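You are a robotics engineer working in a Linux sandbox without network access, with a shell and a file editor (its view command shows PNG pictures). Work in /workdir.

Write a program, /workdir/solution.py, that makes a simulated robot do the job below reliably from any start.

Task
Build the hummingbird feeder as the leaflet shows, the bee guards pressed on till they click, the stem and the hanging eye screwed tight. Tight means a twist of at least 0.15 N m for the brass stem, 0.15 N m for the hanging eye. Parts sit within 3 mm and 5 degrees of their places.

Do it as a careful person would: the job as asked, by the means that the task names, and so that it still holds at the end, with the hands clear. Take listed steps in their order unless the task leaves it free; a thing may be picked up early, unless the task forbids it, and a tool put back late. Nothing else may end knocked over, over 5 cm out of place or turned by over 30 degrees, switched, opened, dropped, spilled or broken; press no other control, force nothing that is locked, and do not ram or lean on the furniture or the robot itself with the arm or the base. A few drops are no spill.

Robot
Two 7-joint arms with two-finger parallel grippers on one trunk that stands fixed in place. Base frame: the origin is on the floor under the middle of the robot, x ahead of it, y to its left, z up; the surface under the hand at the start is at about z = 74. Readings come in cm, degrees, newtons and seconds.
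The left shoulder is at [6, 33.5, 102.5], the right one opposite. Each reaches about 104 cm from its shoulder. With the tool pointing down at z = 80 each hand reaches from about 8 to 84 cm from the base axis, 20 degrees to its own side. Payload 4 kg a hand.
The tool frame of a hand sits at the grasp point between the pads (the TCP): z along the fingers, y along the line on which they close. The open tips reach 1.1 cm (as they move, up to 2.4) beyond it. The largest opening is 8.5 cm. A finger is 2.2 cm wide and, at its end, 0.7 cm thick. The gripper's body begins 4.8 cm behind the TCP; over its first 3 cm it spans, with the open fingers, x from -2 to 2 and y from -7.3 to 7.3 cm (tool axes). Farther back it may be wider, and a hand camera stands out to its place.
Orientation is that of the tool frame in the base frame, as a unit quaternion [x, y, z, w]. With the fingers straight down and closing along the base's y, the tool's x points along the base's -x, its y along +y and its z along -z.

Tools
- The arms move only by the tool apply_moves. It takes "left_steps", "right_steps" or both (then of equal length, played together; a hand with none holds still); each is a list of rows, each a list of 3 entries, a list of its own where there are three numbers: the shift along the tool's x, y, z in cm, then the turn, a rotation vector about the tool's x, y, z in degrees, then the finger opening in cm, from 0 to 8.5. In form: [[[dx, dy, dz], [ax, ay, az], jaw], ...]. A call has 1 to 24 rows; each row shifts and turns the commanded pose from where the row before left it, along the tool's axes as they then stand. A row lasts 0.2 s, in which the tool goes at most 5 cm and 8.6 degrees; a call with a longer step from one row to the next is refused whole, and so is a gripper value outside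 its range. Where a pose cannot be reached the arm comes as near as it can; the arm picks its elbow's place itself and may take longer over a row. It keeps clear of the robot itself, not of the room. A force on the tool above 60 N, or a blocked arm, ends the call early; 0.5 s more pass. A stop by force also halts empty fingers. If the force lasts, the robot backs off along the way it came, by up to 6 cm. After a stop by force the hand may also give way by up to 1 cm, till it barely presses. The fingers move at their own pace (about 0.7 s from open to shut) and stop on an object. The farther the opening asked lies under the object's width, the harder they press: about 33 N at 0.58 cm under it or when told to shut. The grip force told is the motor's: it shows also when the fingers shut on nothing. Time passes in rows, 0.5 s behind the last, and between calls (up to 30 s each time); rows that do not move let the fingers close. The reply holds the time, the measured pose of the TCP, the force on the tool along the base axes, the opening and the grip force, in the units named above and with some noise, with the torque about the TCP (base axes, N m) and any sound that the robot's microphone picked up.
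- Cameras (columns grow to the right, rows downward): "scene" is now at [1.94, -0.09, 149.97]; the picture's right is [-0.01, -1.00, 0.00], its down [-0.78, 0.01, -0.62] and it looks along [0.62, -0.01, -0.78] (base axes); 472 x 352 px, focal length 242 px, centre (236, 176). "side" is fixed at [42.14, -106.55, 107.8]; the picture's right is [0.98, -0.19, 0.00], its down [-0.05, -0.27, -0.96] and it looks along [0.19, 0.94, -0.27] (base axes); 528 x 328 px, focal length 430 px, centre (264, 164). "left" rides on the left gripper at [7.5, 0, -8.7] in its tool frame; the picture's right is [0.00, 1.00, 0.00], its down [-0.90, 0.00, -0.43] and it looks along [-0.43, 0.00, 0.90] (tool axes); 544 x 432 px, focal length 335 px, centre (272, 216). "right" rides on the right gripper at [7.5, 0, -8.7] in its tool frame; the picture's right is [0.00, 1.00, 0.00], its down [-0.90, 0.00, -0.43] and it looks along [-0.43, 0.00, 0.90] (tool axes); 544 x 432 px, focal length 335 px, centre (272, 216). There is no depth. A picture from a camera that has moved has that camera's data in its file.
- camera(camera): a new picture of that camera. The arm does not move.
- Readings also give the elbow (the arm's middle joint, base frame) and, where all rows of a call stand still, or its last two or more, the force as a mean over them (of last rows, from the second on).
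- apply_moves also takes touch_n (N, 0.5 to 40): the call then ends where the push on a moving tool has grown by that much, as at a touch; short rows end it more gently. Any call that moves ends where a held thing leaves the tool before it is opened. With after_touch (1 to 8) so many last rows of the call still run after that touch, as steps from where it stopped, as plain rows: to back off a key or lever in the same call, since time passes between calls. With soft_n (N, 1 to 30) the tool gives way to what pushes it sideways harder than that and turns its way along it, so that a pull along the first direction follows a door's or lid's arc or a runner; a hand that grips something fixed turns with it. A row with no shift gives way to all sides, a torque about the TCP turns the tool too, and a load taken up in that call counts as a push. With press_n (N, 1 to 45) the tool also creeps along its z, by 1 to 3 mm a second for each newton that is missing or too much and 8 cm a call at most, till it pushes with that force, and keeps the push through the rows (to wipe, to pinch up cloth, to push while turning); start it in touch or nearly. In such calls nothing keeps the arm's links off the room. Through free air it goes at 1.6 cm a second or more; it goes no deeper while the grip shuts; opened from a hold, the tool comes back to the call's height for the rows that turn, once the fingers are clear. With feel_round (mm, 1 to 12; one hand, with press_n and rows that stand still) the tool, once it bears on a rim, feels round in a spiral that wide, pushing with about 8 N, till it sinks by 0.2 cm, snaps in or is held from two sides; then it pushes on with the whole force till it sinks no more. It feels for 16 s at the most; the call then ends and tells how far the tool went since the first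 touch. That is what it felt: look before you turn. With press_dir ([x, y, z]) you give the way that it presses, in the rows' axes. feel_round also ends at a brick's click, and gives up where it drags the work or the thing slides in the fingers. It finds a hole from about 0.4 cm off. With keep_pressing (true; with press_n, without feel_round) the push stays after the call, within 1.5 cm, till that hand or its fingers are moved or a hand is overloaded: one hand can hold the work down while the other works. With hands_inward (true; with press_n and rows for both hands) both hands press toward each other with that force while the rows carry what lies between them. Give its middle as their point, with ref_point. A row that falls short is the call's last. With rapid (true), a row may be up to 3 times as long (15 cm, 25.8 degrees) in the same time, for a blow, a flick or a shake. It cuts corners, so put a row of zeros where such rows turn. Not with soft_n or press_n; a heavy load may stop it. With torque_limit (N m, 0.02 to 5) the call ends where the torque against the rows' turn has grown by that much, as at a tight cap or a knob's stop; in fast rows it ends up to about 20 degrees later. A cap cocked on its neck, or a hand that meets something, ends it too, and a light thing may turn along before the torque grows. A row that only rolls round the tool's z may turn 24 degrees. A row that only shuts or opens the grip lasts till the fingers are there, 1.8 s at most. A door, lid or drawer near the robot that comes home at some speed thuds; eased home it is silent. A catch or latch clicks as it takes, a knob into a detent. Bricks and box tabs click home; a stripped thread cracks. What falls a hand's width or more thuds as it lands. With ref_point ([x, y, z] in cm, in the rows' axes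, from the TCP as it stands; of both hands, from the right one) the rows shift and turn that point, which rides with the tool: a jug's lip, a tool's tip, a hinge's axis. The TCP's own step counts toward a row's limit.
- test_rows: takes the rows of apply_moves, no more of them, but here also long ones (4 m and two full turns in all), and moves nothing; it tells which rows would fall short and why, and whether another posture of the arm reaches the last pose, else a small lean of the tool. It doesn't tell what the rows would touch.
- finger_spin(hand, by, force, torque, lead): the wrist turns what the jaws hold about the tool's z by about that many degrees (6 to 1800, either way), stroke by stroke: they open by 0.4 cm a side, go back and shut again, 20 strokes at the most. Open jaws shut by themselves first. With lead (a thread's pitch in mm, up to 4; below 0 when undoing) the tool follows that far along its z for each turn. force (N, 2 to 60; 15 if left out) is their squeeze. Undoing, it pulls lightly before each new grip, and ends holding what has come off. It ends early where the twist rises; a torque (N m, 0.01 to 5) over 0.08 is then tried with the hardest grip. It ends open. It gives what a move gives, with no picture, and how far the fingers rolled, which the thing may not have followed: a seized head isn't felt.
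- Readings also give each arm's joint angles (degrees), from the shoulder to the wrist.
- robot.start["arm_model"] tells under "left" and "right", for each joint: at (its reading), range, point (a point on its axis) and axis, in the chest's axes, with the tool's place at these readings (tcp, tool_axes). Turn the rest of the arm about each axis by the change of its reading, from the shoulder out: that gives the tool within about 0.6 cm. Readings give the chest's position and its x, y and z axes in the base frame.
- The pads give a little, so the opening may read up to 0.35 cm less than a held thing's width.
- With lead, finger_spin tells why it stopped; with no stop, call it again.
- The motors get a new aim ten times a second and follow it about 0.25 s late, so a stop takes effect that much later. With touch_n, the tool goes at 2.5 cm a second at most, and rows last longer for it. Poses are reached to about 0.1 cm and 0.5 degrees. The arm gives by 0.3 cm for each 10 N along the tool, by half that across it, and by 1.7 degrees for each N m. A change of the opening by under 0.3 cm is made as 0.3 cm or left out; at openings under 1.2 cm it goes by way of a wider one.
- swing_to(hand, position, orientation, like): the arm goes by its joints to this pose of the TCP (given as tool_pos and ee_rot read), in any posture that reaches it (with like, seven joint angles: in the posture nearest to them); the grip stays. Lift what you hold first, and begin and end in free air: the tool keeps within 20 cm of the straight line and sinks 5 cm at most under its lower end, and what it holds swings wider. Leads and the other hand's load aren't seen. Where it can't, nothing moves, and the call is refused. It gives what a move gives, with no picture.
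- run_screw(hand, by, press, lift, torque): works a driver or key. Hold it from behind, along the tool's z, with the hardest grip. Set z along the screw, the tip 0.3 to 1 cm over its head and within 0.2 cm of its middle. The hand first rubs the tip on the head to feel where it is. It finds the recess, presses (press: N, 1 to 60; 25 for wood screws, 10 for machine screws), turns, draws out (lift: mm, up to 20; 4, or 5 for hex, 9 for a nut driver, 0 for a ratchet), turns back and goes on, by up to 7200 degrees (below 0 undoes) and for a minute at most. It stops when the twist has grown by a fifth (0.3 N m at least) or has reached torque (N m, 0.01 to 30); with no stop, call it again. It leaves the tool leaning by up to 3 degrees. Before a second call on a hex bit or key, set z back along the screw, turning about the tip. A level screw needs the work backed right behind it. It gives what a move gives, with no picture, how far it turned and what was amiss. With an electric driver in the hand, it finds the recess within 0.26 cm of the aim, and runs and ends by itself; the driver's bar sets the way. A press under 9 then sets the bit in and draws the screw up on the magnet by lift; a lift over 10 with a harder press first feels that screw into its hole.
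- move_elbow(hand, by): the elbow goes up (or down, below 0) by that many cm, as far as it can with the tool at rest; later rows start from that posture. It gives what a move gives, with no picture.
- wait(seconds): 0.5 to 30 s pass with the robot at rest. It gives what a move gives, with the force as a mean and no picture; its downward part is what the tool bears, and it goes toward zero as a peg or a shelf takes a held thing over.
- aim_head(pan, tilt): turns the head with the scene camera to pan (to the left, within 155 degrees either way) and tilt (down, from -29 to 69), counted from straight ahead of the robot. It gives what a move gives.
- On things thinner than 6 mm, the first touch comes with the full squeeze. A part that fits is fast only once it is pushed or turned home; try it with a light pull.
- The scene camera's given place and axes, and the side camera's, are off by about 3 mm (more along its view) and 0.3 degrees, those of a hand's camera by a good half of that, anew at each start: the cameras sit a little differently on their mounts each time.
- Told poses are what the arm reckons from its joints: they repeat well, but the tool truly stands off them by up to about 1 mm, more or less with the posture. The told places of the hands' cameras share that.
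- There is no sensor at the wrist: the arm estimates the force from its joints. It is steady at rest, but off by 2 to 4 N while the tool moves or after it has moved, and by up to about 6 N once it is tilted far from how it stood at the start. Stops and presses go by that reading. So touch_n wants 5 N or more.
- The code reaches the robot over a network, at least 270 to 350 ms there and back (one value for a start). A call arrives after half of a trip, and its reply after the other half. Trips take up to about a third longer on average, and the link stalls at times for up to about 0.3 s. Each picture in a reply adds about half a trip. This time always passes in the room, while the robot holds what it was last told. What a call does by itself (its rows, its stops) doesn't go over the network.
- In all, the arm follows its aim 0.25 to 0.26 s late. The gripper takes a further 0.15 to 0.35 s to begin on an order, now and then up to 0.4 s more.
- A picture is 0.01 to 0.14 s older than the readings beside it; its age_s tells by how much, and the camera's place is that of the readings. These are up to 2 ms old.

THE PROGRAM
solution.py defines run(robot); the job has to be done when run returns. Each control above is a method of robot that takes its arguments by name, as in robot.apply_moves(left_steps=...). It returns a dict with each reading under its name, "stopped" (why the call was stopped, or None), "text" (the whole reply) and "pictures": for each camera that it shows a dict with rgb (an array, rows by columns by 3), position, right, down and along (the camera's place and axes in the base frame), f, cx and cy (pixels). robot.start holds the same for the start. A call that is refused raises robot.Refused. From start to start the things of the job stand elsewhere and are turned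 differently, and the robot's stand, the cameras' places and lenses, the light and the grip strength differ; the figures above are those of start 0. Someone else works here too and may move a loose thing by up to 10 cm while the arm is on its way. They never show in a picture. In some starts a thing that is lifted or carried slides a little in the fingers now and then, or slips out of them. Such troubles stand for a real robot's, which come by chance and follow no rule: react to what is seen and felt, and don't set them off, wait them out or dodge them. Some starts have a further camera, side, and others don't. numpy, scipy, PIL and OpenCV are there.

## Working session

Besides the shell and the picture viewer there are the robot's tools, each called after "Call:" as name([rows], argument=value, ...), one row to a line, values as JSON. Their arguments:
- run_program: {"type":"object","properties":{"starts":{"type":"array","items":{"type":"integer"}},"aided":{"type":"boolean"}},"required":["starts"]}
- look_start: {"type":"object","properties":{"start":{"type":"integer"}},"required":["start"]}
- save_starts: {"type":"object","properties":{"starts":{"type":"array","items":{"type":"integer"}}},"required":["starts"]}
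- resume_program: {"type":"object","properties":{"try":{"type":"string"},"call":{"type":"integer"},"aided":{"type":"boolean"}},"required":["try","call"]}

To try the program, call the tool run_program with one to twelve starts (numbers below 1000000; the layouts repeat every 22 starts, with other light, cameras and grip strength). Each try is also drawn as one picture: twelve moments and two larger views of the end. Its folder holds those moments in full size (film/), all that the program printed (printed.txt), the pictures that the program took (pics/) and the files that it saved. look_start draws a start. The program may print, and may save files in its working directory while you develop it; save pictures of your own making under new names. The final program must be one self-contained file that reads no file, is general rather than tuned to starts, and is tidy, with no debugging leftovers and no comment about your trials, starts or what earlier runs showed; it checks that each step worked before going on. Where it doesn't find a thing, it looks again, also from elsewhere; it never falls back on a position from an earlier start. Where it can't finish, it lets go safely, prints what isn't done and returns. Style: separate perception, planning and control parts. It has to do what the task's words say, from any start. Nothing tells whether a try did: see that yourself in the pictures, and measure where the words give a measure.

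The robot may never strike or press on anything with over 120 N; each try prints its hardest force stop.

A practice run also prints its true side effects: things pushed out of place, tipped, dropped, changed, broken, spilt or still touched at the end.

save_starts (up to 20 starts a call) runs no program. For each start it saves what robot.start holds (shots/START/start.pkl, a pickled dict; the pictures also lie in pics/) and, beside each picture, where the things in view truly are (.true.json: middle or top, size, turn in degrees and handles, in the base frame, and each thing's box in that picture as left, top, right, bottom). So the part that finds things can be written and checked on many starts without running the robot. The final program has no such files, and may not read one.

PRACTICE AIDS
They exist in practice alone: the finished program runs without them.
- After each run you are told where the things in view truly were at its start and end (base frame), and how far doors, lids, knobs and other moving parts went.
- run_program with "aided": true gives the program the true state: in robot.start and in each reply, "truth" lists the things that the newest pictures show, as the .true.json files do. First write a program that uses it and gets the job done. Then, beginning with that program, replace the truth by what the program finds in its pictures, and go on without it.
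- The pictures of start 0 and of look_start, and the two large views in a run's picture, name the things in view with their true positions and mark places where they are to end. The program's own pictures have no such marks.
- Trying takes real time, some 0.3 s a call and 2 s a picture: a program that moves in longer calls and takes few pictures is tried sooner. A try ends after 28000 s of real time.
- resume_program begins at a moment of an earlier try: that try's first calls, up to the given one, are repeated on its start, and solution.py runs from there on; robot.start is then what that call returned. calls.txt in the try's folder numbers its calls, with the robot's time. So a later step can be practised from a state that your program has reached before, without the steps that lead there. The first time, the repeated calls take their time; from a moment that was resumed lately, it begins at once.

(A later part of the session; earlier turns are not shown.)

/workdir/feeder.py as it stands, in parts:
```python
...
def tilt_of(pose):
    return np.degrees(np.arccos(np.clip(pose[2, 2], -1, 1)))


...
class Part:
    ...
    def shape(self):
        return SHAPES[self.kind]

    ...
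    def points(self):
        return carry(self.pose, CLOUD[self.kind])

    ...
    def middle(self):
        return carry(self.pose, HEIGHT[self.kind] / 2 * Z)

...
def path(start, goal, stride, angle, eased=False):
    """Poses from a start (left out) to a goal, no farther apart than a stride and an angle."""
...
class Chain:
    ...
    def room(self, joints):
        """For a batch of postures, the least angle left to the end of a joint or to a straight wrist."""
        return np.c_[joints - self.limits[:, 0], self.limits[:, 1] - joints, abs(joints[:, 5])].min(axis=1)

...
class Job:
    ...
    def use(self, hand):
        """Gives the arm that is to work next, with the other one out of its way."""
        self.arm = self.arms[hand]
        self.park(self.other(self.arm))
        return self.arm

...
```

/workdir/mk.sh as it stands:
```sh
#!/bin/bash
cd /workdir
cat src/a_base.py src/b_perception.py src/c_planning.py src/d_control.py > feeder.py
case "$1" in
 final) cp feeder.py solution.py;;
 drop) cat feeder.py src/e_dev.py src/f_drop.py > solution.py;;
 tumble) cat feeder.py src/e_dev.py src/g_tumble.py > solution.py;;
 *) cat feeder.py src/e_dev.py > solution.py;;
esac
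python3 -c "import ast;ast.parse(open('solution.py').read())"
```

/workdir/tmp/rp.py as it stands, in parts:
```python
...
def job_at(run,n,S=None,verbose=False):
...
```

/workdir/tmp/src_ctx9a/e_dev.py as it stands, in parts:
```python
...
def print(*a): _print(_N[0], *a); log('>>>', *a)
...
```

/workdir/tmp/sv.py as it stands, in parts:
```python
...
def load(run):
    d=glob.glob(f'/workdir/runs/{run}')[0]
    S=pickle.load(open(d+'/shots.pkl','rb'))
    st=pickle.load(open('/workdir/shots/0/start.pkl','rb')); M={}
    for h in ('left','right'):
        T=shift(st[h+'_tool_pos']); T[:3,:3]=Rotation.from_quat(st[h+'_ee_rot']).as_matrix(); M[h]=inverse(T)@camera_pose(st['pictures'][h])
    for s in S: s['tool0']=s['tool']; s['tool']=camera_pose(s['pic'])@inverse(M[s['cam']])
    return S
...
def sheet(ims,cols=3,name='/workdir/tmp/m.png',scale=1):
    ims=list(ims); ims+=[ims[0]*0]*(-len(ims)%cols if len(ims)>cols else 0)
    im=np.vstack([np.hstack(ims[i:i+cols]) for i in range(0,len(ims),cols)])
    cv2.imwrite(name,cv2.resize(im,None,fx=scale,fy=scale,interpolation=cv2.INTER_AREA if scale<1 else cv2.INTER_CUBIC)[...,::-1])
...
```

```bash
cd /workdir && sed -n 381,720p src/d_control.py
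```

```text
        plan = plan_push(self.arms.values(), self.scene, away_from)
        if plan is None:
            raise Trouble("no way to push the feeder")
        hand, start, push = plan
        arm = self.use(hand)
        self.travel(arm, shift(4 * Z) @ start, OPEN)
        if arm.feel(start, 8)["stopped"]:
            raise Trouble("the fingers met something beside the perch")
        arm.feel(shift(push + 1.3 * unit(push)) @ start, 15)
        self.feeder.pose = shift(place_of(arm.pose) - place_of(start) - 1.3 * unit(push)) @ self.feeder.pose
        self.feeder.pose = at_height(self.feeder.pose, TABLE)
        back = shift(-unit(push)) @ arm.aim
        arm.move(back, shift(6 * Z) @ back)
        self.find_feeder()

    def retrieve(self, kind):
        """Looks for a lost part on and beside the feeder: on its seat it is entered, from elsewhere it is rescued."""
        views = self.look_round(19, 15)
        for port in self.feeder.free_ports(kind):
            self.feeder.add(kind, port=port)
            if sum(self.feeder.shows(view, kind, port) for view in views) >= 3:
                self.unfinished = kind, port
                return
            self.feeder.drop(kind, port)
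        stray = find_stray(self.scene, views, kind)
        if not stray and kind == "moat":
            stray = find_stray(self.scene, views + self.look_round(11, 45), kind)
        if stray:
            self.rescue(stray)

    def fetch(self, kind):
        """Gets a part into a hand so that it can be fitted, after standing it up or bringing it nearer."""
        self.search(kind)
        parts = self.scene.likeliest(kind)
        if not parts:
            raise Obstructed(f"no {NAME[kind]} is to be seen")
        for _ in range(6):
            arm, purpose = self.take(parts)
            if purpose == "fit" and (kind == "dish" or plan_seating(arm, self.scene)):
                return arm
            parts = [self.put_down(arm)]
        raise Obstructed(f"no fit grip on the {NAME[kind]}")

    # ---- fitting

    def place_dish(self):
        """Clears a site between the arms and stands the dish on it."""
        self.search("dish")
        for dish in self.scene.known("dish")[:1]:
            self.site, in_the_way = plan_site(self.scene, dish)
            for part in in_the_way:
                self.put_down(self.take([part])[0])
            if gap(self.site, dish.middle) > 1:
                self.put_down(self.fetch("dish"), self.site)
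        self.scene.note(self.look_over(self.site))
        for dish in self.scene.known("dish"):
            if gap(self.site, dish.middle) < 2:
                self.scene.remove(dish)
                self.scene.feeder = Feeder(dish.middle)
                return
        raise Trouble("the dish isn't on its site")

    def line_up(self, arm):
        """Brings the held part near its seat and sights both; gives the seated tool pose and the port."""
        load = arm.load
        for _ in range(3):
            plan = plan_seating(arm, self.scene)
            if plan is None:
                break
            seated, port = plan
            self.travel(arm, plan_hover(arm, self.scene, seated, self.feeder.marks(port)))
            view = arm.look()
            if has_slid(view, arm.held) or abs(arm.width - load.width) > 0.28:
                raise Trouble(f"the {NAME[load.kind]} has slid in the fingers")
            view = view.behind(arm.held)
            if not self.feeder.follow(view):
                raise Trouble("the feeder isn't where it was")
            target = self.feeder.place if port is None else self.feeder.port_place(view, port)
            miss = (target - place_of(seated @ load.pose)) * [1, 1, 0]
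            if np.linalg.norm(miss) < 1:
                return shift(miss) @ seated, port
        raise Obstructed(f"the {NAME[load.kind]} can't be brought over its place")

    def insert(self, arm, seated):
        """Lowers the held part till it rests; where it catches on the way in, it is felt into place."""
        kind = arm.load.kind
        rest = shift(SHORT_OF_SEAT.get(kind, 0) * Z) @ seated
        entry = shift((ENTRY[kind] - SEAT[kind] + 0.6) * Z) @ seated
        arm.move(at_height(entry, max(arm.pose[2, 3], entry[2, 3])), entry)
        for _ in range(2):
            arm.settle(entry)
            arm.feel(shift(-(0.5 if kind in THREAD_TRAVEL else 0.25) * Z) @ rest, 11, 0.15)
            if arm.pose[2, 3] > rest[2, 3] + 0.3:
                arm.feel_round()
            if arm.pose[2, 3] < rest[2, 3] + 0.3:
                return
            arm.move(at_height(arm.aim, entry[2, 3]))
        raise Trouble(f"the {NAME[kind]} doesn't go on")

    def put_on(self, kind):
        arm = self.fetch(kind)
        seated, port = self.line_up(arm)
        self.insert(arm, seated)
        self.feeder.add(kind, arm.held.pose, port)
        self.unfinished = kind, port
        if kind in THREAD_TRAVEL:
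            arm.load = None
            self.stroke(arm, arm.aim, TURNING_GRIP[kind][1])
        else:
            arm.let_go()
            arm.rise(7)
            self.confirm(kind, port)

    def confirm(self, kind, port):
        """Checks in a picture, and if need be in more, that a part is on its seat."""
        for yaw in (0, 90, -90) if kind in BIG else (None, 90, -90):
            view = self.arm.look() if yaw is None else self.look_over(self.feeder.place, 22, yaw or None)
            if self.feeder.shows(view, kind, port):
                return
        self.feeder.drop(kind, port)
        self.unfinished = None
        raise Trouble(f"the {NAME[kind]} isn't seen on its place")

    def press_home(self, port):
        """Presses a guard down with the shut fingertips, harder each time, till it has clicked."""
        arm = self.arm
        pose = plan_press(arm, self.scene, port)
        if pose is None:
            raise Obstructed("no way to press the bee guard")
        self.travel(arm, shift(1.2 * Z) @ pose, SHUT)
        arm.settle(shift(1.2 * Z) @ pose)
        for force in SNAP_FORCES:
            arm.feel(shift(-(force * GIVE + 0.6) * Z) @ pose, force, 0.11)
            if self.link.clicked:
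                break
        home = self.link.clicked or abs(arm.pose[2, 3] - pose[2, 3]) < 0.1
        self.link.clicked = False
        arm.rise(4)
        if not home:
            raise Trouble("the bee guard didn't click")

    def install(self, kind):
        """Puts a part on and makes it fast; after trouble it goes on from where the part is found."""
        if self.unfinished:
            self.confirm(*self.unfinished)
        elif self.scene.missing(kind) or self.failures > 1:
            self.retrieve(kind)
        if not self.unfinished:
            self.put_on(kind)
        if kind == "guard":
            self.press_home(self.unfinished[1])
        elif kind in THREAD_TRAVEL:
            self.screw_down(kind)
            {"stem": self.tighten_stem, "eye": self.tighten_eye}[kind]()
        self.unfinished = None

    # ---- screwing

    def stroke(self, arm, start, opening):
        """Grips at a pose, gives half a turn under a light push, lets go and turns back."""
        arm.jaw = opening
        turns = [turn(Z, angle, place_of(start)) @ start for angle in np.linspace(0, -180, 22)]
        closing = [start] * 2 if arm.width > opening - 0.5 else []
        poses = closing + [shift(-0.4 * Z * bool(closing)) @ pose for pose in turns] + [turns[-1]] + turns[::-1]
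        jaws = ([opening, SHUT] if closing else []) + [SHUT] * (len(turns) + 1) + [opening] * len(turns)
        if arm.play(poses, jaws)["stopped"]:
            raise Trouble("a turn was stopped")

    def turning_pose(self, kind):
        """The pose on the feeder's axis in which the working hand, turned as it is, grips the part on top."""
        return upright(self.feeder.place, TABLE + TURNING_GRIP[kind][0]) @ tool_pose(split(self.arm.aim[None])[1][0])

    def reach_over(self, kind):
        """Brings the open fingers round the stem's collar or the eye's ring, unless they are there."""
        arm = self.arm
        if np.linalg.norm(place_of(arm.pose) - place_of(self.turning_pose(kind))) > 2.5:
            view = self.find_feeder()
            if kind == "eye":
                self.feeder.find_eye(view)
            arm = self.arm
            pose = plan_turning_grip(arm, self.feeder, kind)
            if pose is None:
                raise Obstructed(f"no way to turn the {NAME[kind]}")
            self.travel(arm, shift(5 * Z) @ pose, TURNING_GRIP[kind][1])
            if arm.feel(pose, 9)["stopped"]:
                raise Trouble(f"the fingers met the {NAME[kind]}")
        return arm

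    def sight_feeder(self, arm):
        view = arm.look()
        if not self.feeder.follow(view):
            raise Trouble("the feeder isn't to be seen")
        return view

    def screw_down(self, kind):
        """Turns a part down its thread till the whole feeder has twice turned along with it."""
        arm = self.reach_over(kind)
        dragged = 0
        for _ in range(14):
            spin = azimuth(self.feeder.pose[:3, 0])
            self.sight_feeder(arm)
            dragged += abs(wrap(azimuth(self.feeder.pose[:3, 0]) - spin, 72)) > 10
            if dragged == 2:
                return
            self.stroke(arm, self.turning_pose(kind), TURNING_GRIP[kind][1])

    def hold_down(self, arm):
        """Has the other hand press the cover down with its shut fingertips, while this one looks on."""
        holder = self.other(arm)
        if not self.feeder.find_ports(self.sight_feeder(arm)):
            raise Trouble("the cover's ports aren't to be seen")
        pose = plan_hold(holder, arm, self.scene)
        if pose is None:
            raise Obstructed("no way to hold the feeder")
        self.travel(holder, pose @ shift(-12 * Z), SHUT)
        holder.settle(shift(2.5 * Z) @ pose)
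        holder.feel(shift(-0.6 * Z) @ pose, 6)
        if abs(holder.pose[2, 3] - pose[2, 3]) > 0.5:
            raise Trouble("the holding fingers didn't meet the cover")
        holder.feel(shift(-HOLD_FORCE * GIVE * Z) @ holder.aim, 1.5 * HOLD_FORCE)
        self.feeder.follow(arm.look())

    def wrench(self, arm, kind, swing, opening):
        """Grips, swings about the feeder's axis and lets go; tells whether the twist was enough."""
        arm.grip(SHUT)
        arm.play(self.arc(arm, swing, 2.7), torque_limit=0.6)
        twist = arm.twist_released(opening)
        print(f"The {NAME[kind]} took a twist of {twist:.2f} N m.")
        return twist >= TIGHT[kind]

    def arc(self, arm, swing, step):
        count = int(np.ceil(abs(swing) / step))
        return [turn(Z, -swing * (row + 1) / count, self.feeder.place) @ arm.aim for row in range(count)]

    def back_off(self, arm, height):
        arm.rise(height)
        holder = self.other(arm)
        holder.rise(3)
        holder.move(holder.aim @ shift(-10 * Z))

    def tighten_stem(self):
        """Tightens the stem by its nut; the fingers slip over its corners, so swings of different length are tried."""
        arm = self.arm
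        arm.move(at_height(arm.aim, TABLE + 21))
        self.hold_down(arm)
        swings = (42, 51, 60, 33, 46, 55)
        start = plan_nut_grip(arm, self.other(arm), self.scene, max(swings))
        if start is None:
            raise Obstructed("no way to grip the stem's nut")
        self.travel(arm, shift(12 * Z) @ start, NUT_OPENING)
        arm.settle(shift(3 * Z) @ start)
        arm.feel(start, 10)
        verdicts = []
        for swing in swings:
            verdicts.append(self.wrench(arm, "stem", swing, NUT_OPENING))
            if len(verdicts) > 1 and any(verdicts):
                return self.back_off(arm, 12)
            arm.play(self.arc(arm, wrap(azimuth(arm.aim[:3, 1]) - azimuth(start[:3, 1])), 7))
        raise Trouble("the brass stem isn't tight")

    def tighten_eye(self):
        arm = self.reach_over("eye")
        self.hold_down(arm)
        for swing in (28, 17, 17, 17, 17, 17):
            arm.settle(self.turning_pose("eye"))
            if self.wrench(arm, "eye", swing, TURNING_GRIP["eye"][1]):
                return self.back_off(arm, 5)
        raise Trouble("the hanging eye isn't tight")

    # ---- the whole

    def free_hand(self, arm):
        """Puts down what a hand holds, or else opens it a little and draws it up."""
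        if arm.load:
            self.put_down(arm)
        elif arm.pose[2, 3] < TABLE + 22:
            arm.grip(max(arm.jaw, min(arm.width + 1.5, OPEN)))
            with suppress(Trouble):
                arm.rise(8)

    def withdraw(self):
        """Takes both hands home, empty; a part for which no place is found is lowered where it is."""
        for arm in (self.arm, self.other(self.arm)):
            with suppress(Trouble):
                self.free_hand(arm)
            with suppress(Trouble):
                if arm.load:
                    arm.feel(shift((TABLE - arm.held.bottom) * Z) @ arm.aim, 7)
                    arm.let_go()
                    arm.rise(10)
                self.park(arm)

    def recover(self, trouble):
        """Empties the hands, draws them clear, looks again at what may have changed, and moves the feeder if need be."""
        self.scene.failed_grasps.append(self.last_grasp)
        for arm in (self.arm, self.other(self.arm)):
            self.free_hand(arm)
        self.scene.note(self.look_over(place_of(self.arm.pose)))
        if self.feeder:
            self.find_feeder()
            if isinstance(trouble, Obstructed) and self.feeder.count("ring"):
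                self.push_feeder()

    def attempt(self, step, *arguments):
        last, self.pushed, self.scene.failed_grasps = None, False, []
        for self.failures in range(10):
            try:
                if last:
                    self.recover(last)
                return step(*arguments)
            except Trouble as trouble:
                print(f"Trouble: {trouble}.")
                last = trouble
        raise last

    def steps(self):
        yield "the nectar dish set in place", self.place_dish, ()
        for kind in ("ring", "cover", "stem", *5 * ["flower"], *5 * ["guard"], "moat", "eye"):
            way = "screwed tight" if kind in THREAD_TRAVEL else "pressed on" if kind == "guard" else "put on"
            yield f"{NAME[kind]} {way}", self.install, (kind,)

    def build(self):
        left = list(self.steps())
        try:
            self.first_look()
            while left:
                self.attempt(left[0][1], *left[0][2])
                left.pop(0)
            print("The feeder is built.")
        except Trouble:
            print("Not done: " + ", ".join(step[0] for step in left) + ".")
        self.withdraw()


def run(robot):
    Job(robot).build()
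```

```bash
cd /workdir && cat tmp/lg.sh; ls runs 2>/dev/null | tail -15; ls | head -50; cat src/e_dev.py
```

```text
#!/bin/bash
# usage: lg.sh run from to : log lines of calls from..to
awk -v a=$2 -v b=$3 '/^[0-9]+ /{n=$1} n>=a&&n<=b' /workdir/runs/$1/log.txt | sed 's/stopped in row/stop row/; s/ (\(right\|left\) hand): the force on the tool changed by as mu//; s/   */ /g; s/\[ /[/g; s/fit.fetch.take/f.f.t/; s/ tilt 0//' | cut -c1-${4:-200}
031_start42
032_start49
033_start49
034_start57
034_start58
034_start59
034_start60
034_start61
034_start62
034_start63
034_start64
034_start65
034_start66
034_start67
034_start68
feeder.py
mk.sh
pics
runs
shots
solution.py
src
start0
tmp


# ---- development only
import pickle, sys, time, traceback
np.set_printoptions(suppress=True, precision=2, linewidth=200)
_LOG = open("log.txt", "w"); _SHOTS = []; _N = [0]; _JOB = []
_KIND = {'nectar dish':'dish','perch ring':'ring','feeder cover':'cover','flower':'flower','bee guard':'guard','ant moat':'moat','brass stem':'stem','hanging eye':'eye'}
_print = print
def log(*a): _print(*a, file=_LOG, flush=True)
def print(*a): _print(_N[0], *a); log('>>>', *a)
def _stack():
    f = sys._getframe(2); names = []
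    while f:
        n = f.f_code.co_name
        if n not in ('call', 'play', 'wrapped', 'attempt', 'build', 'run', '<module>', 'picture', '<listcomp>', '_call') and 'self' in f.f_locals and isinstance(f.f_locals['self'], (Job, Arm)): names.append(n)
        f = f.f_back
    return '.'.join(names[::-1])
_call0 = Link.call
def _call(self, name, **k):
    _N[0] += 1
    try: r = _call0(self, name, **k)
    except Trouble as t: log(_N[0], _stack(), name, 'REFUSED', t); _N[0] -= 1; raise
    R = self.readings
    if name == 'camera':
        h = k['camera']; arm = _JOB[0].arms.get(h)
        pic = dict(r['pictures'][h]); pic['rgb'] = cv2.imencode('.png', pic['rgb'])[1]
        _SHOTS.append(dict(n=_N[0], tag=_stack(), cam=h, pic=pic, truth=r.get('truth'), tool=arm.pose, width=arm.width, table=arm.table, mount=arm.mount_error,
                           load=arm.load and (arm.load.kind, arm.load.pose), feeder=_JOB[0].feeder and (_JOB[0].feeder.pose.copy(), dict(_JOB[0].feeder.fitted), list(_JOB[0].feeder.ports))))
        log(_N[0], _stack(), 'shot', len(_SHOTS) - 1)
    else:
        h = k.get('hand') or ('left' if 'left_steps' in k else 'right' if 'right_steps' in k else _JOB[0].arm.hand)
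        arm = _JOB[0].arms[h]; lean, yaw = split(arm.pose[None])
        extra = ' | '.join(l[:70] for l in r['text'].split('\n') if l and not l.startswith(('left_', 'right_', 'chest', 'head pan', 'time')) and 'joints allow' not in l)
        log(_N[0], _stack(), f"{R['time']:.0f}s", h[0], len(k.get(h + '_steps', ())), place_of(arm.pose), f'y{yaw[0]:.0f} l{np.degrees(np.linalg.norm(lean)):.1f}', 'w', arm.width, 'F', np.round(arm.reading('wrist_force')).astype(int), 'M', arm.reading('moment')[2], 'q', np.round(arm.joints).astype(int), extra)
    return r
Link.call = _call
def _truth(kind, p):
    T = [t for t in (_JOB[0].link.readings.get('truth') or []) if _KIND.get(t['name']) == kind]
    if not T: return ''
    t = min(T, key=lambda t: gap(t['centre'], p)); return f"true {t['centre']} yaw {t['yaw']} tilt {t['tilt']} err {(np.asarray(p) - t['centre'])[:2]}"
def _trace(owner, name, show):
    f = globals()[name] if owner is None else getattr(owner, name)
    def wrapped(*a, **k):
        t = time.process_time(); r = f(*a, **k); text = show(r, *a)
        if text is not None: log('     ', name, f'({time.process_time() - t:.1f})', text)
        return r
    if owner is None: globals()[name] = wrapped
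    else: setattr(owner, name, wrapped)
def _p(part): return f'{part.kind} {part.middle} t{tilt_of(part.pose):.0f} q{part.quality:.2f} {_truth(part.kind, part.middle)}'
def _t(pose):
    if pose is None: return 'None'
    lean, yaw = split(pose[None]); return f'{place_of(pose)} y{yaw[0]:.0f} l{np.degrees(np.linalg.norm(lean)):.0f}'
_trace(Job, 'sight', lambda r, *a: _p(r))
_trace(Job, 'first_look', lambda r, j: f'{[a.mount_error for a in j.arms.values()]} foreign {len(j.scene.foreign)}\n' + '\n'.join('         ' + _p(p) for p in j.scene.loose))
_trace(None, "plan_grasp", lambda r, arms, part, s: f'{part.kind} ' + (f'{r.hand} {r.purpose} {r.cost:.1f} {_t(r.pose)}' if r else 'None'))
_trace(None, 'plan_site', lambda r, *a: f'{r[0]} {[p.kind for p in r[1]]}')
_trace(None, 'plan_seating', lambda r, *a: f'{_t(r[0])} port {r[1]}' if r else 'None')
for _n in ('plan_put_down', 'plan_hold', 'plan_nut_grip'): _trace(None, _n, lambda r, *a: _t(r))
_trace(None, 'measure_held', lambda r, v, part: 'None' if r is None else f'shift {place_of(r) - place_of(part.pose)} ' + _p(Part(part.kind, r)))
_trace(Feeder, 'follow', lambda r, f, v: f"{r} {f.place[:2]} spin {azimuth(f.pose[:3, 0]):.1f} {_truth('dish', f.place)}")
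_trace(Feeder, 'centre_on_brass', lambda r, f, *a: None if r else 'no')
_trace(Feeder, 'find_ports', lambda r, f, v: f"{r} spin {azimuth(f.pose[:3, 0]):.1f} {_truth('cover', f.place)}")
_trace(Feeder, 'port_place', lambda r, f, v, port: f"{r} off {r - f.seat('cover', port)[:3, 3] - PORT_TOP * Z}")
_trace(Feeder, 'shows', lambda r, f, v, kind, port: f"{kind} {r} {_truth(kind, place_of(f.seat(kind, port)))}")
def run(robot):
    job = Job(robot); _JOB.append(job); t = time.time()
    try: job.build()
    except Exception: log(traceback.format_exc()); _print(traceback.format_exc()[-700:])
    finally:
        pickle.dump(_SHOTS, open('shots.pkl', 'wb')); _print(f"{_N[0]} calls, {job.link.readings['time']:.0f} s robot, {time.time() - t:.0f} s real")
_trace(None, 'find_stray', lambda r, *a: 'None' if r is None else _p(r) + f' bottom {r.bottom:.2f}')
_trace(None, 'plan_push', lambda r, *a: 'None' if r is None else f'{r[0]} {_t(r[1])} {r[2]}')
```

```bash
cd /workdir && cat tmp/rp.py tmp/mkresume.py tmp/sv.py
```

```text
"""replay helpers: scene and arm at a given call of a run"""
import sys,re; sys.path[:0]=['/workdir/tmp']
from sv import *
import feeder as F
def joints_at(run,hand,n):
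    q=None
    for l in open(glob.glob(f'/workdir/runs/{run}')[0]+'/log.txt'):
        m=re.match(r'(\d+) \S* \d+s (\w) \d+ \[(.*?)\].* w (\S+) .* q \[(.*?)\]',l)
        if m and int(m[1])<=n and m[2]==hand[0]: q=np.array(m[5].split(),float); w=float(m[4]); p=np.array(m[3].split(),float)
    return q,w,p
def job_at(run,n,S=None,verbose=False):
    S=S or load(run); st=pickle.load(open('/workdir/shots/0/start.pkl','rb'))
    class R: start=st
    job=Job(R); sc=job.scene
    for s in S:
        if s['n']>n: break
        if s['feeder']: sc.feeder=feeder_of(s)
        t=s['tag']
        if t.startswith('first_look') or t.endswith('sight.look') or 'look_over' in t and 'confirm' not in t or 'search' in t:
            v=view(s,S); seen=sc.note(v)
            if verbose: print(s['n'],t,[(p.kind,p.middle[:2].round(1).tolist(),round(tilt_of(p.pose)),round(p.quality,2)) for p in seen])
            if t.startswith('first_look'): sc.chart(v); last=s['n']
            elif not sc.room.any(): sc.finish_chart()
        if t.endswith('pinch.look'):
            c=min(sc.loose,key=lambda p:gap(p.middle,place_of(s['tool']))-10*(p.kind=='ring')*(gap(p.middle,place_of(s['tool']))<11)); sc.loose.remove(c)
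    for h,a in job.arms.items():
        q,w,p=joints_at(run,h,n); T=a.chain.forward(q[None])[0][0]; T[:3,3]=p
        job.link.readings.update({h+'_joint angles':q,h+'_width':w,h+'_tool_pos':p,h+'_ee_rot':Rotation.from_matrix(T[:3,:3]).as_quat()}); a.aim=a.pose; a.jaw=w
    return job
"""mkresume.py RUN CALL [RUN CALL ...]: dev solution.py that goes on from these moments"""
import sys,base64,zlib,subprocess; sys.path[:0]=['/workdir/tmp']
from rp import *
import feeder as F
subprocess.run(['/workdir/mk.sh']); states=[]
st=pickle.load(open('/workdir/shots/0/start.pkl','rb'))
for run,n in zip(sys.argv[1::2],map(int,sys.argv[2::2])):
    S=load(run); job=job_at(run,n,S); sc=job.scene; f=sc.feeder; sc.loose=[p for p in sc.loose if p.kind not in f.fitted]
    own={h:[s for s in S if s['cam']==h and s['table'] is not None][0] for h in SIDE}
    states.append(dict(at=[place_of(a.pose) for a in job.arms.values()],loose=[(p.kind,p.pose,p.quality) for p in sc.loose],room=sc.room.astype(np.float16),foreign=sc.foreign.astype(np.float16),feeder=(f.pose,f.fitted,f.ports),
        arms={h:(own[h]['table'],own[h]['mount'],job.arms[h].mount) for h in SIDE},model=st['arm_model']))
    print(run,n,[(p.kind,p.middle) for p in sc.loose],list(f.fitted),f.ports)
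blob=base64.b64encode(zlib.compress(pickle.dumps(states))).decode()
open('/workdir/solution.py','a').write(f'''
import base64,zlib
_STATES=pickle.loads(zlib.decompress(base64.b64decode("{blob}")))
_init0=Link.__init__
def _init(self,robot):
    _init0(self,robot); R=self.readings
    self.state=min(_STATES,key=lambda s:sum(np.linalg.norm(p-R[h+"_tool_pos"]) for p,h in zip(s["at"],SIDE)))
    R.setdefault("arm_model",self.state["model"]); R["pictures"]={{h:dict(position=[0,0,0],right=X,down=Y,along=Z) for h in SIDE}}
Link.__init__=_init
def _build(self):
    s=self.link.state; sc=self.scene
    sc.loose=[Part(*p) for p in s["loose"]]; sc.room=s["room"].astype(float); sc.foreign=s["foreign"].astype(float)
    sc.feeder=Feeder((0,0)); sc.feeder.pose,sc.feeder.fitted,sc.feeder.ports=s["feeder"]
    for h,a in self.arms.items(): a.table,a.mount_error,a.mount=s["arms"][h]; a.jaw=min(8.5,max(0,a.width))
    self.arm=min(self.arms.values(),key=lambda a:gap(place_of(a.pose),sc.feeder.place))
    left=list(self.steps())[len(sc.feeder.parts()):]
    try:
        self.recover(Trouble())
        while left: self.attempt(left[0][1],*left[0][2]); left.pop(0)
        print("built")
    except Trouble: print("not done")
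    self.withdraw()
Job.build=_build
''')
"""usage: sv.py run_dir idx [idx...] -> tmp/m.png"""
import sys,pickle,glob; sys.path[:0]=['/workdir','/workdir/tmp']
from feeder import *
np.set_printoptions(suppress=True,precision=2,linewidth=200)
def load(run):
    d=glob.glob(f'/workdir/runs/{run}')[0]
    S=pickle.load(open(d+'/shots.pkl','rb'))
    st=pickle.load(open('/workdir/shots/0/start.pkl','rb')); M={}
    for h in ('left','right'):
        T=shift(st[h+'_tool_pos']); T[:3,:3]=Rotation.from_quat(st[h+'_ee_rot']).as_matrix(); M[h]=inverse(T)@camera_pose(st['pictures'][h])
    for s in S: s['tool0']=s['tool']; s['tool']=camera_pose(s['pic'])@inverse(M[s['cam']])
    return S
def view(s,shots=None):
    pic=dict(s['pic']); pic['rgb']=cv2.imdecode(pic['rgb'],1)
    t,m=s['table'],s['mount']
    if t is None:
        o=[x for x in shots or [] if x['cam']==s['cam'] and x['table'] is not None]
        t,m=(o[0]['table'],o[0]['mount']) if o else (table_colour(pic),m)
    v=View(pic,s['tool'],s['width'],t,m); v.raw=pic['rgb']; return v
def feeder_of(s):
    f=Feeder((0,0)); f.pose,f.fitted,f.ports=s['feeder'][0].copy(),dict(s['feeder'][1]),list(s['feeder'][2]); return f
def held_of(s): return Part(s['load'][0],s['tool']@s['load'][1])
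def outline(im,v,part,col):
    m=v.draw(part.shape,part.pose).astype(np.uint8); im[(m>0)&~(cv2.erode(m,np.ones((3,3)))>0)]=col
def render(s,shots,over=True):
    v=view(s,shots); im=v.raw.copy()
    if over and s['load']: outline(im,v,held_of(s),(0,255,255))
    cv2.putText(im,f"{s['n']} {s['tag'][-40:]}",(3,12),0,0.42,(255,255,0),1)
    return im
def sheet(ims,cols=3,name='/workdir/tmp/m.png',scale=1):
    ims=list(ims); ims+=[ims[0]*0]*(-len(ims)%cols if len(ims)>cols else 0)
    im=np.vstack([np.hstack(ims[i:i+cols]) for i in range(0,len(ims),cols)])
    cv2.imwrite(name,cv2.resize(im,None,fx=scale,fy=scale,interpolation=cv2.INTER_AREA if scale<1 else cv2.INTER_CUBIC)[...,::-1])
if __name__=='__main__':
    S=load(sys.argv[1]); idx=list(map(int,sys.argv[2:])); sheet([render(S[i],S) for i in idx],3 if len(idx)!=4 else 2,scale=1 if len(idx)<=4 else 0.8)
```

```bash
cd /workdir && bash tmp/lg.sh 034_start62 368 390 230
```

```text
368 install.put_on.fetch.take.pinch.feel._play 864s l 5 [75.39 27.7 77.12] y75 l0.3 w 6.39 F [1 0 0] M -0.02 q [-3 72 -28 36 27 75 91] 
369 install.put_on.fetch.take.pinch.grip._play 867s l 2 [75.39 27.69 77.16] y75 l0.2 w 4.85 F [1 0 0] M 0.01 q [-3 72 -28 36 27 75 91] 
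370 install.put_on.fetch.take.pinch.look shot 87
 measure_held (0.0) shift [-0.05 -0.03 -0. ] moat [75.36 27.74 75.4 ] t0 q1.00 true [75.4, 27.7, 75.4] yaw -67.0 err [-0.04 0.04]
 plan_seating (0.0) [52.51 7.33 88.22] y43 l0 port None
 plan_seating (0.0) [52.51 7.33 88.22] y43 l0 port None
371 install.put_on._line_up.line_up.travel.move._play 872s l 16 [54.73 9.38 93.42] y43 l0.3 w 4.85 F [1 0 -1] M -0.04 q [5 43 -40 74 27 72 91] 
372 install.put_on._line_up.line_up.look shot 88
 measure_held (0.0) shift [0. -0. -0.] moat [54.7 9.41 91.71] t0 q1.00 true [54.7, 9.4, 91.7] yaw -99.0 err [0. 0.01]
 centre_on_brass (0.0) no
 follow (0.1) True [52.73 7.6 ] spin -128.0 true [52.6, 7.6, 77.2] yaw 32.0 err [0.13 0. ]
373 install.put_on.insert.move._play 874s l 2 [52.69 7.59 92.55] y43 l0.2 w 4.85 F [0 0 -1] M 0.0 q [7 42 -40 78 27 70 88] 
374 install.put_on.insert.feel._play 879s l 23 [52.74 7.55 88.16] y43 l0.2 w 4.85 F [-1 1 4] M -0.03 q [7 45 -39 82 29 64 86] 
375 install.put_on.let_go.grip._play 881s l 2 [52.73 7.56 88.16] y43 l0.2 w 6.44 F [0 0 0] M -0.01 q [7 45 -39 81 29 64 86] 
376 install.put_on.rise.move._play 883s l 5 [52.71 7.62 94.91] y43 l0.1 w 6.44 F [1 -1 -2] M -0.16 q [7 40 -41 76 26 73 89] 
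377 install.put_on.confirm.look shot 89
 follow (0.1) True [52.68 7.65] spin -128.0 true [52.7, 7.6, 77.2] yaw 32.0 err [-0.02 0.05]
 shows (0.1) moat True true [52.7, 7.6, 86.4] yaw -99.0 err [-0.02 0.05]
 plan_grasp (0.2) eye left bring 21.6 [88.86 37.12 77.18] y53 l30
378 install.put_on.fetch.take.travel.grip._play 886s l 2 [52.72 7.63 94.83] y43 l0.2 w 3.76 F [1 -1 -2] M -0.18 q [7 41 -40 76 26 73 89] 
>>> Trouble: no free way for the left arm.
379 recover.free_hand.grip._play 892s l 2 [52.72 7.62 94.83] y43 l0.2 w 5.24 F [1 -1 -2] M -0.16 q [7 41 -40 76 26 73 89] 
380 recover.free_hand.rise.move._play 894s l 5 [52.73 7.56 102.96] y43 l0.2 w 5.24 F [-1 0 -1] M -0.02 q [8 37 -42 66 24 85 92] 
381 recover.look_over.travel.move._play 896s l 7 [52.35 7.32 95.96] y30 l0.2 w 8.52 F [0 0 1] M -0.04 q [6 41 -43 74 28 76 101] 
382 recover.look_over.look shot 90
383 recover.find_feeder.look_over.travel.move._play 898s l 3 [51.23 6.79 99.95] y30 l0.4 w 8.52 F [1 2 0] M -0.16 q [7 38 -44 72 26 80 101] 
384 recover.find_feeder.look_over.look shot 91
 follow (0.1) True [52.69 7.56] spin -128.0 true [52.7, 7.6, 77.2] yaw 32.0 err [-0.01 -0.04]
 plan_grasp (0.2) eye left bring 21.7 [89.19 37.16 76.86] y26 l28
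385 install.put_on.fetch.take.travel.grip._play 901s l 2 [51.24 6.83 99.94] y30 l0.2 w 3.72 F [1 2 0] M -0.03 q [7 38 -44 72 26 80 101] 
>>> Trouble: no free way for the left arm.
386 recover.look_over.travel.move._play 907s l 3 [50.78 6.54 96.02] y30 l0.1 w 8.52 F [2 0 -2] M 0.04 q [7 39 -44 77 27 74 99] 
387 recover.look_over.look shot 92
388 recover.find_feeder.look_over.travel.move._play 909s l 3 [51.32 6.78 100.02] y30 l0.2 w 8.52 F [1 -1 0] M -0.11 q [7 38 -44 72 26 80 101] 
389 recover.find_feeder.look_over.look shot 93
 follow (0.1) True [52.71 7.58] spin -128.0 true [52.7, 7.6, 77.2] yaw 32.0 err [0.01 -0.02]
390 install.retrieve.look_round.look_over.travel.move._play 913s l 13 [52.7 1.49 95.24] y90 l15.0 w 8.52 F [0 0 -1] M -0.19 q [31 48 -22 55 26 91 40] 
```

```bash
cd /workdir && bash tmp/lg.sh 034_start59 355 378 230; cat runs/034_start59/printed.txt | head -30
```

```text
355 install.put_on._line_up.line_up.look shot 94
 measure_held (0.0) shift [-0.05 -0.01 -0. ] flower [54.92 5.27 81.85] t0 q1.00 true [55.0, 5.3, 81.9] yaw 153.0 err [-0.08 -0.03]
 centre_on_brass (0.0) no
 follow (0.0) True [49.73 13.67] spin -116.5 true [49.8, 13.6, 77.2] yaw 7.0 err [-0.07 0.07]
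 find_ports (0.1) True spin -117.0 true [49.8, 13.6, 78.3] yaw 118.0 err [-0.07 0.07]
 port_place (0.1) [53.37 10.02 79.8 ] off [0.03 -0.04 -0. ]
 plan_seating (0.1) [53.34 10.04 80.44] y165 l0 port 1
356 install.put_on._line_up.line_up.travel.move._play 868s l 8 [51.78 4.29 83.98] y165 l0.2 w 2.83 F [1 1 0] M 0.0 q [26 44 -11 83 10 54 -24] 
357 install.put_on._line_up.line_up.look shot 95
 measure_held (0.0) shift [-0.07 -0.01 0. ] flower [51.72 4.27 81.93] t0 q1.00 true [51.8, 4.3, 81.9] yaw 130.0 err [-0.08 -0.03]
 centre_on_brass (0.0) no
 follow (0.0) True [49.73 13.68] spin -118.0 true [49.8, 13.6, 77.2] yaw 7.0 err [-0.07 0.08]
 find_ports (0.1) True spin -116.5 true [49.8, 13.6, 78.3] yaw 118.0 err [-0.07 0.08]
 port_place (0.1) [53.37 10.05 79.8 ] off [-0. -0.06 0. ]
 aim off
358 install.put_on.insert.move._play 871s l 6 [53.43 9.86 82.94] y165 l0.3 w 2.83 F [0 1 0] M 0.11 q [19 43 -11 86 10 52 -19] 
359 install.put_on.insert.settle.move._play 872s l 1 [53.44 9.84 83.02] y165 l0.3 w 2.83 F [0 0 0] M 0.1 q [19 43 -11 86 10 52 -19] 
360 install.put_on.insert.feel._play 876s l 20 [53.42 9.9 82.25] y165 l0.3 w 2.83 F [1 2 -1] M 0.06 q [20 44 -11 86 10 51 -19] stop row 12c
361 install.put_on.insert.feel_round._play 879s l 2 [53.47 9.8 80.45] y165 l0.3 w 2.83 F [-1 1 0] M 0.05 q [20 45 -11 87 10 49 -19] the left tool went since the first touch: [0.01, -0.06, -1.81] | stop row 2 (left hand): it sank a
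362 install.put_on.let_go.grip._play 881s l 2 [53.47 9.8 80.45] y165 l0.3 w 4.76 F [-1 0 -1] M 0.07 q [20 45 -11 87 10 49 -19] 
363 install.put_on.rise.move._play 883s l 5 [53.48 9.79 87.47] y165 l0.3 w 4.76 F [1 1 -1] M -0.07 q [19 40 -12 83 8 58 -18] 
364 install.put_on.confirm.look shot 96
 centre_on_brass (0.0) no
 follow (0.0) True [49.8 13.54] spin -115.5 true [49.9, 13.5, 77.2] yaw 6.0 err [-0.1 0.04]
 find_ports (0.1) True spin -117.0 true [49.9, 13.4, 78.3] yaw 117.0 err [-0.1 0.14]
 shows (0.2) flower True true [53.5, 9.8, 78.4] yaw 130.0 err [-0.09 0.14]
 plan_grasp (0.2) flower right fit 3.8 [77.01 -27.77 76.75] y-135 l8
365 install.put_on.fetch.take.use.park.travel.move._play 888s l 19 [48.03 46.05 97.9 ] y90 l0.2 w 4.76 F [-2 2 0] M -0.08 q [-36 24 -27 92 11 67 97] 
366 install.put_on.fetch.take.travel.move._play 892s r 14 [76.5 -28.28 84.24] y-135 l8.2 w 4.8 F [0 0 -1] M -0.08 q [-7 64 -29 42 22 72 34] 
367 install.put_on.fetch.take.sight.look shot 97
 sight (0.4) flower [77.28 -27.57 74.6 ] t0 q1.27 true [77.2, -27.6, 74.6] yaw -62.0 err [0.08 0.03]
 plan_grasp (0.1) flower right fit 1.8 [77.18 -27.68 76.75] y-135 l8
368 install.put_on.fetch.take.pinch.travel.move._play 896s r 7 [77.18 -27.68 79.22] y-135 l8.2 w 4.8 F [1 0 1] M 0.11 q [-7 69 -30 42 24 68 33] 
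369 install.put_on.fetch.take.pinch.feel._play 898s r 5 [77.15 -27.67 76.71] y-135 l8.2 w 4.8 F [2 -2 -1] M 0.04 q [-7 70 -29 43 24 65 33] 
370 install.put_on.fetch.take.pinch.grip._play 899s r 2 [77.15 -27.65 76.74] y-135 l8.2 w 2.89 F [2 -2 -1] M 0.03 q [-7 70 -29 43 24 65 33] 
371 install.put_on.fetch.take.pinch.look shot 98
 measure_held (0.0) shift [0.04 -0.06 -0. ] flower [77.29 -27.6 74.6 ] t0 q1.00 true [77.2, -27.6, 74.6] yaw -62.0 err [0.09 -0. ]
 plan_seating (0.1) [47.51 8.99 80.53] y-108 l8 port 0
 plan_seating (0.1) [47.51 8.99 80.53] y-108 l8 port 0
>>> Trouble: no free way for the right arm.
 plan_put_down (0.2) [63.02 -17.01 76.76] y-115 l8
372 recover.free_hand.put_down.travel.move._play 904s r 24 [77.24 -27.62 91.96] y-135 l8.2 w 0.0 F [0 -1 1] M 0.08 q [-4 63 -30 28 21 85 36] heard: thud | stop row 8 (right hand): the held thing left the tool; the comma
>>> Trouble: the flower slipped out of the fingers.
373 recover.free_hand.grip._play 906s r 2 [77.25 -27.62 91.99] y-135 l8.2 w 1.48 F [0 -1 1] M 0.05 q [-4 63 -30 29 21 85 36] 
374 recover.free_hand.rise.move._play 908s r 5 [77.09 -27.62 99.88] y-135 l8.4 w 1.48 F [1 -1 0] M 0.02 q [2 67 -28 2 21 105 41] 
>>> Trouble: no free way for the right arm.
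>>> Trouble: no free way for the right arm.
>>> Trouble: no free way for the right arm.
>>> Trouble: no free way for the right arm.
>>> Trouble: no free way for the right arm.
>>> Trouble: no free way for the right arm.
>>> Trouble: no free way for the right arm.
>>> Trouble: no free way for the right arm.
>>> Not done: flower put on, flower put on, flower put on, flower put on, bee guard pressed on, bee guard pressed on, bee guard pressed on, bee guard pressed on, bee guard pressed on, ant moat put on, hanging eye screwed tight.
375 withdraw.park.move._play 911s r 1 [77.08 -27.62 99.87] y-135 l8.4 w 8.52 F [1 -1 -1] M 0.0 q [2 67 -28 2 21 105 41] right hand out of reach, approached as far as the arm can: row 1 (row 
376 withdraw.park.unwind 916s r 0 [48.02 -45.97 98.06] y-90 l0.2 w 8.52 F [2 1 -2] M -0.01 q [-47 28 -44 92 20 69 88] 
49 Trouble: the perch ring has slid in the fingers.
65 Trouble: the perch ring isn't where it was.
81 Trouble: the fingers missed the perch ring.
100 Trouble: the fingers missed the perch ring.
200 Trouble: no fit grip on the cover.
260 Trouble: TEST drop of the stem.
336 The brass stem took a twist of 0.08 N m.
342 The brass stem took a twist of 0.26 N m.
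371 Trouble: no free way for the right arm.
372 Trouble: the flower slipped out of the fingers.
374 Trouble: no free way for the right arm.
374 Trouble: no free way for the right arm.
374 Trouble: no free way for the right arm.
374 Trouble: no free way for the right arm.
374 Trouble: no free way for the right arm.
374 Trouble: no free way for the right arm.
374 Trouble: no free way for the right arm.
374 Trouble: no free way for the right arm.
374 Not done: flower put on, flower put on, flower put on, flower put on, bee guard pressed on, bee guard pressed on, bee guard pressed on, bee guard pressed on, bee guard pressed on, ant moat put on, hanging eye screwed tight.
376 calls, 916 s robot, 827 s real
```

```bash
cd /workdir && cat > tmp/t_tr.py <<'EOF'
import sys; sys.path[:0]=['/workdir/tmp']
from rp import *
import feeder as F
run,n=sys.argv[1],int(sys.argv[2])
S=load(run); job=job_at(run,n,S); sc=job.scene
print([(p.kind,p.middle.round(1),round(tilt_of(p.pose))) for p in sc.loose])
fo=sc.foreign; print('foreign',len(fo), fo.min(0), fo.max(0))
import matplotlib; matplotlib.use('Agg')
EOF
python3 tmp/t_tr.py 034_start62 377; python3 tmp/t_tr.py 034_start59 371; sed -n '/^class Scene/,$p' src/b_perception.py; ls runs/034_start59 runs/034_start59/film
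```

```text
[('eye', array([88.3, 35.6, 74.8]), 103), ('dish', array([54.2,  6. , 77.2]), 0)]
foreign 3451 [ 84. -47.  75.] [115.  60. 107.]
[('flower', array([111.1,  55.4,  75.7]), 90), ('flower', array([ 56.5, -36.7,  74.6]), 0), ('flower', array([ 79.8, -47.2,  74.6]), 0), ('flower', array([ 56.8, -49. ,  74.6]), 0), ('guard', array([ 62.1, -50.3,  74.8]), 0), ('moat', array([53.1, 49.3, 75.4]), 0), ('guard', array([ 51.3, -19.3,  74.8]), 0), ('guard', array([ 73.1, -40.7,  74.8]), 0), ('guard', array([ 37.4, -18.2,  74.8]), 0), ('eye', array([77.3, 46.7, 74.8]), 103), ('guard', array([ 73.1, -33.7,  74.8]), 0)]
foreign 3774 [ 80. -59.  75.] [115.  47. 107.]
class Scene:
    """What is known of the table top: the loose parts, the feeder, and the other things on it."""

    CELLS = np.stack(np.meshgrid(np.arange(15.0, 116), np.arange(-85.0, 86), [TABLE], indexing="ij"), -1)[:, :, 0]

    def __init__(self):
        self.loose = []
        self.feeder = None
        self.viewed = np.zeros(self.CELLS.shape[:2], bool)
        self.bare = self.viewed.copy()
        self.room = np.zeros(self.CELLS.shape[:2])
        self.foreign = np.zeros((0, 3))
        self.failed_grasps = []

    def known(self, kind):
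        return [part for part in self.loose if part.kind == kind]

    def needed(self, kind):
        return COUNT[kind] - (self.feeder.count(kind) if self.feeder else 0)

    def missing(self, kind):
        """Whether a part of this kind is neither fitted nor known to lie somewhere."""
        return len(self.known(kind)) < self.needed(kind)

    def likeliest(self, kind):
        """The best seen parts of a kind, as many as are still needed."""
        return sorted(self.known(kind), key=lambda part: -part.quality)[:self.needed(kind)]

    def remove(self, part):
        self.loose = [old for old in self.loose if old.kind != part.kind or gap(old.middle, part.middle) > 1.5]

    def note(self, view):
        """Brings the loose parts up to date with a view, and gives those seen in it."""
        if self.feeder:
            view = view.without(self.feeder.silhouette(view))
        self.loose = [part for part in self.loose if (view.share("table", part.points) or 0) < 0.9]
        seen = [part for part in find_parts(view) if not (self.feeder and self.feeder.room_to(part) < 0)]
        for part in seen:
            part.detail = part.quality * view.scale(part.middle)
            same = [old for old in self.loose if gap(old.middle, part.middle) < (6 if old.kind == part.kind in BIG else 1.5)]
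            if not any(old.detail > part.detail and gap(old.middle, part.middle) < 1 for old in same):
                self.loose = [old for old in self.loose if old not in same] + [part]
        return seen

    def chart(self, view):
        pixels = view.project(self.CELLS)
        clear = view.clear(pixels)
        self.viewed |= clear
        self.bare |= clear & sample(view.masks["table"], pixels, 0)

    def finish_chart(self):
        """Works out the free table top; what stands on it and is no part counts as tall."""
        top = self.bare.copy()
        for part in self.loose:
            top |= gap(self.CELLS, part.middle) < RADIUS[part.kind] + 2
        labels, _ = ndimage.label(ndimage.binary_opening(top))
        top = ndimage.binary_fill_holes(labels == np.bincount(labels[labels > 0]).argmax())
        hull = cv2.convexHull(cv2.findNonZero(top.astype(np.uint8)))
        within = cv2.fillConvexPoly(np.zeros(top.shape, np.uint8), hull, 1) > 0
        foreign = ndimage.binary_opening(within & self.viewed & ~top, np.ones((3, 3)))
        edge = self.CELLS[foreign & ~ndimage.binary_erosion(foreign)]
        self.foreign = (edge + np.arange(1, 34, 2)[:, None, None] * Z).reshape(-1, 3)
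        self.room = ndimage.distance_transform_edt(np.pad(top, 1))[1:-1, 1:-1]
        self.loose = [part for part in self.loose if self.room_at(part.middle[None]) > 1.5]

    def room_at(self, spots):
        """How far within the free table top these spots are."""
        return sample(self.room, (spots - self.CELLS[0, 0])[..., 1::-1])

    def beyond_table(self, view):
        """The pixels that don't show the table top or what is on it."""
        return self.room_at(view.on_level(np.indices(view.size)[::-1].transpose(1, 2, 0), TABLE)) < 2.5

    def relief(self, view, colour):
        """For each pixel, the top of the known piece that covers it, and whether that piece may show the colour."""
        parts = self.feeder.parts() + [part for part in self.loose if self.feeder.room_to(part) < 22]
        pieces = [(carry(part.pose, piece), COLOUR[part.kind]) for part in parts for piece in part.shape]
        tops, alike = np.zeros(view.size), np.zeros(view.size, bool)
        for piece, own in sorted(pieces, key=lambda pair: pair[0][:, 2].max()):
            covered = view.draw([piece], np.eye(4))
            tops[covered] = piece[:, 2].max()
            alike[covered] = own in (colour, "gold") or own == "pale" and colour != "red"
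        return tops, grow(alike, 3)

    def obstacles(self, but=()):
        """Points of everything on the table, but for the given loose parts and kinds of fitted parts."""
        parts = [part for part in self.loose if part not in but]
        parts += [part for part in (self.feeder.parts() if self.feeder else []) if part.kind not in but]
        return np.vstack([self.foreign] + [part.points for part in parts])


def carve(views, masks, reliefs, place, reach, ceiling):
    """The largest lump of space about the feeder that shows in two of the masks and is not seen to be empty."""
    across, up = np.arange(-reach, reach, 0.3), np.arange(0.3, ceiling, 0.3)
    cells = place + np.stack(np.meshgrid(across, across, up, indexing="ij"), -1)
    votes, empty = np.zeros(cells.shape[:3], int), gap(cells, place) > np.where(up < 8, reach, 6)
    for view, mask, (tops, alike) in zip(views, masks, reliefs):
        pixels = view.project(cells)
        exposed = view.clear(pixels) & ~sample(alike, pixels, 0) & (sample(tops, pixels, 0) < cells[..., 2])
        shown = sample(grow(mask, 2), pixels, 0)
        votes += exposed & shown
        empty |= exposed & ~shown
    labels, count = ndimage.label((votes >= 2) & ~empty)
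    weights = ndimage.sum_labels(np.maximum(votes - 1.7, 0), labels, np.arange(count + 1)) * (np.arange(count + 1) > 0)
    return cells[labels == weights.argmax()] if weights.max() > 30 else None


def find_stray(scene, views, kind):
    """A part that has come down on or beside the feeder, by views from several sides; None if there is none."""
    shape, core = SHAPES[kind], CLOUD[kind].mean(axis=0)
    views = [view.without(scene.beyond_table(view)) for view in views]
    reliefs = [scene.relief(view, COLOUR[kind]) for view in views]
    masks = [ndimage.binary_opening(view.masks[COLOUR[kind]] & ~alike & ~view.hidden)
             for view, (_, alike) in zip(views, reliefs)]
    lump = carve(views, masks, reliefs, scene.feeder.place, 16 + 1.3 * RADIUS[kind], SEAT[kind] + 4.5)
    if lump is None:
        return None
    centre = (lump.min(axis=0) + lump.max(axis=0)) / 2 if kind == "ring" else lump.mean(axis=0)
    sights = [(view.without(grow(alike | (tops > centre[2] + 0.3), 2)), mask & grow(view.draw([lump], np.eye(4)), 4))
              for view, mask, (tops, alike) in zip(views, masks, reliefs)]

    def agreement(pose):
        return np.mean([view.overlap(shape, pose, mask) - wrong_end(view, Part(kind, pose)) / 2 for view, mask in sights])

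    poses = [shift(centre) @ turn(Z, direction) @ turn(Y, tilt) @ shift(-core) for tilt, direction in attitudes(kind)]
    poses = poses[:1] + sorted(poses[1:], key=agreement)[-4:]
    fits = [fit_shape(sights, shape, pose, (X, Y, Z), (X, Y, Z), 3 * RADIUS[kind], core) for pose in poses]
    fits += [fit_shape(sights, shape, pose @ turn(X, 180, core), (X, Y, Z), (X, Y, Z), 2, core)
             for pose, _ in fits if kind == "moat"]
    pose, quality = max(fits, key=lambda fit: fit[1] + agreement(fit[0]))
    stray = Part(kind, pose, quality)
    on_cover = "cover" in scene.feeder.fitted and gap(stray.points, scene.feeder.place).max() < 8.5
    support = TABLE + on_cover * (SEAT["cover"] + PLATE_TOP)
    if stray.bottom < support + (0.2 if kind == "moat" else 0.5):
        stray.pose = shift((support - stray.bottom) * Z) @ pose
    return stray if quality > 0.35 else None
runs/034_start59:
calls.txt
film
film.png
log.txt
pics
printed.txt
shots.pkl
solution.py

runs/034_start59/film:
00_0s.png
01_40s.png
02_74s.png
03_120s.png
04_161s.png
05_227s.png
06_292s.png
07_405s.png
08_503s.png
09_700s.png
10_820s.png
11_916s.pngTraceback (most recent call last):
  File "/workdir/tmp/t_tr.py", line 8, in <module>
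    import matplotlib; matplotlib.use('Agg')
    ^^^^^^^^^^^^^^^^^
ModuleNotFoundError: No module named 'matplotlib'
Traceback (most recent call last):
  File "/workdir/tmp/t_tr.py", line 8, in <module>
    import matplotlib; matplotlib.use('Agg')
    ^^^^^^^^^^^^^^^^^
ModuleNotFoundError: No module named 'matplotlib'
```

```bash
cd /workdir && cat > tmp/t_tr.py <<'EOF'
import sys; sys.path[:0]=['/workdir/tmp']
from rp import *
import feeder as F
def chart(sc):
    im=np.zeros(sc.room.shape+(3,),np.uint8); im[sc.viewed]=(70,70,70); im[sc.bare]=(150,150,110); im[sc.room>0]+=np.uint8(50)
    f=(sc.foreign[:,:2]-sc.CELLS[0,0,:2]).round().astype(int); im[f[:,0],f[:,1]]=(255,0,0)
    for p in sc.loose:
        f=(p.points[:,:2]-sc.CELLS[0,0,:2]).round().astype(int); im[f[:,0],f[:,1]]=(0,0,255)
    return cv2.resize(im[::-1,::-1],None,fx=4,fy=4,interpolation=cv2.INTER_NEAREST)
ims=[]
for run,n in zip(sys.argv[1::2],map(int,sys.argv[2::2])):
    S=load(run); job=job_at(run,n,S); ims.append(chart(job.scene))
    ims.append(cv2.resize(cv2.imread(sorted(glob.glob(f'runs/{run}/film/*'))[0])[...,::-1],ims[-1].shape[1::-1]))
sheet(ims,2)
EOF
python3 tmp/t_tr.py 034_start62 377 034_start59 371
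```

```text
(no output)
```

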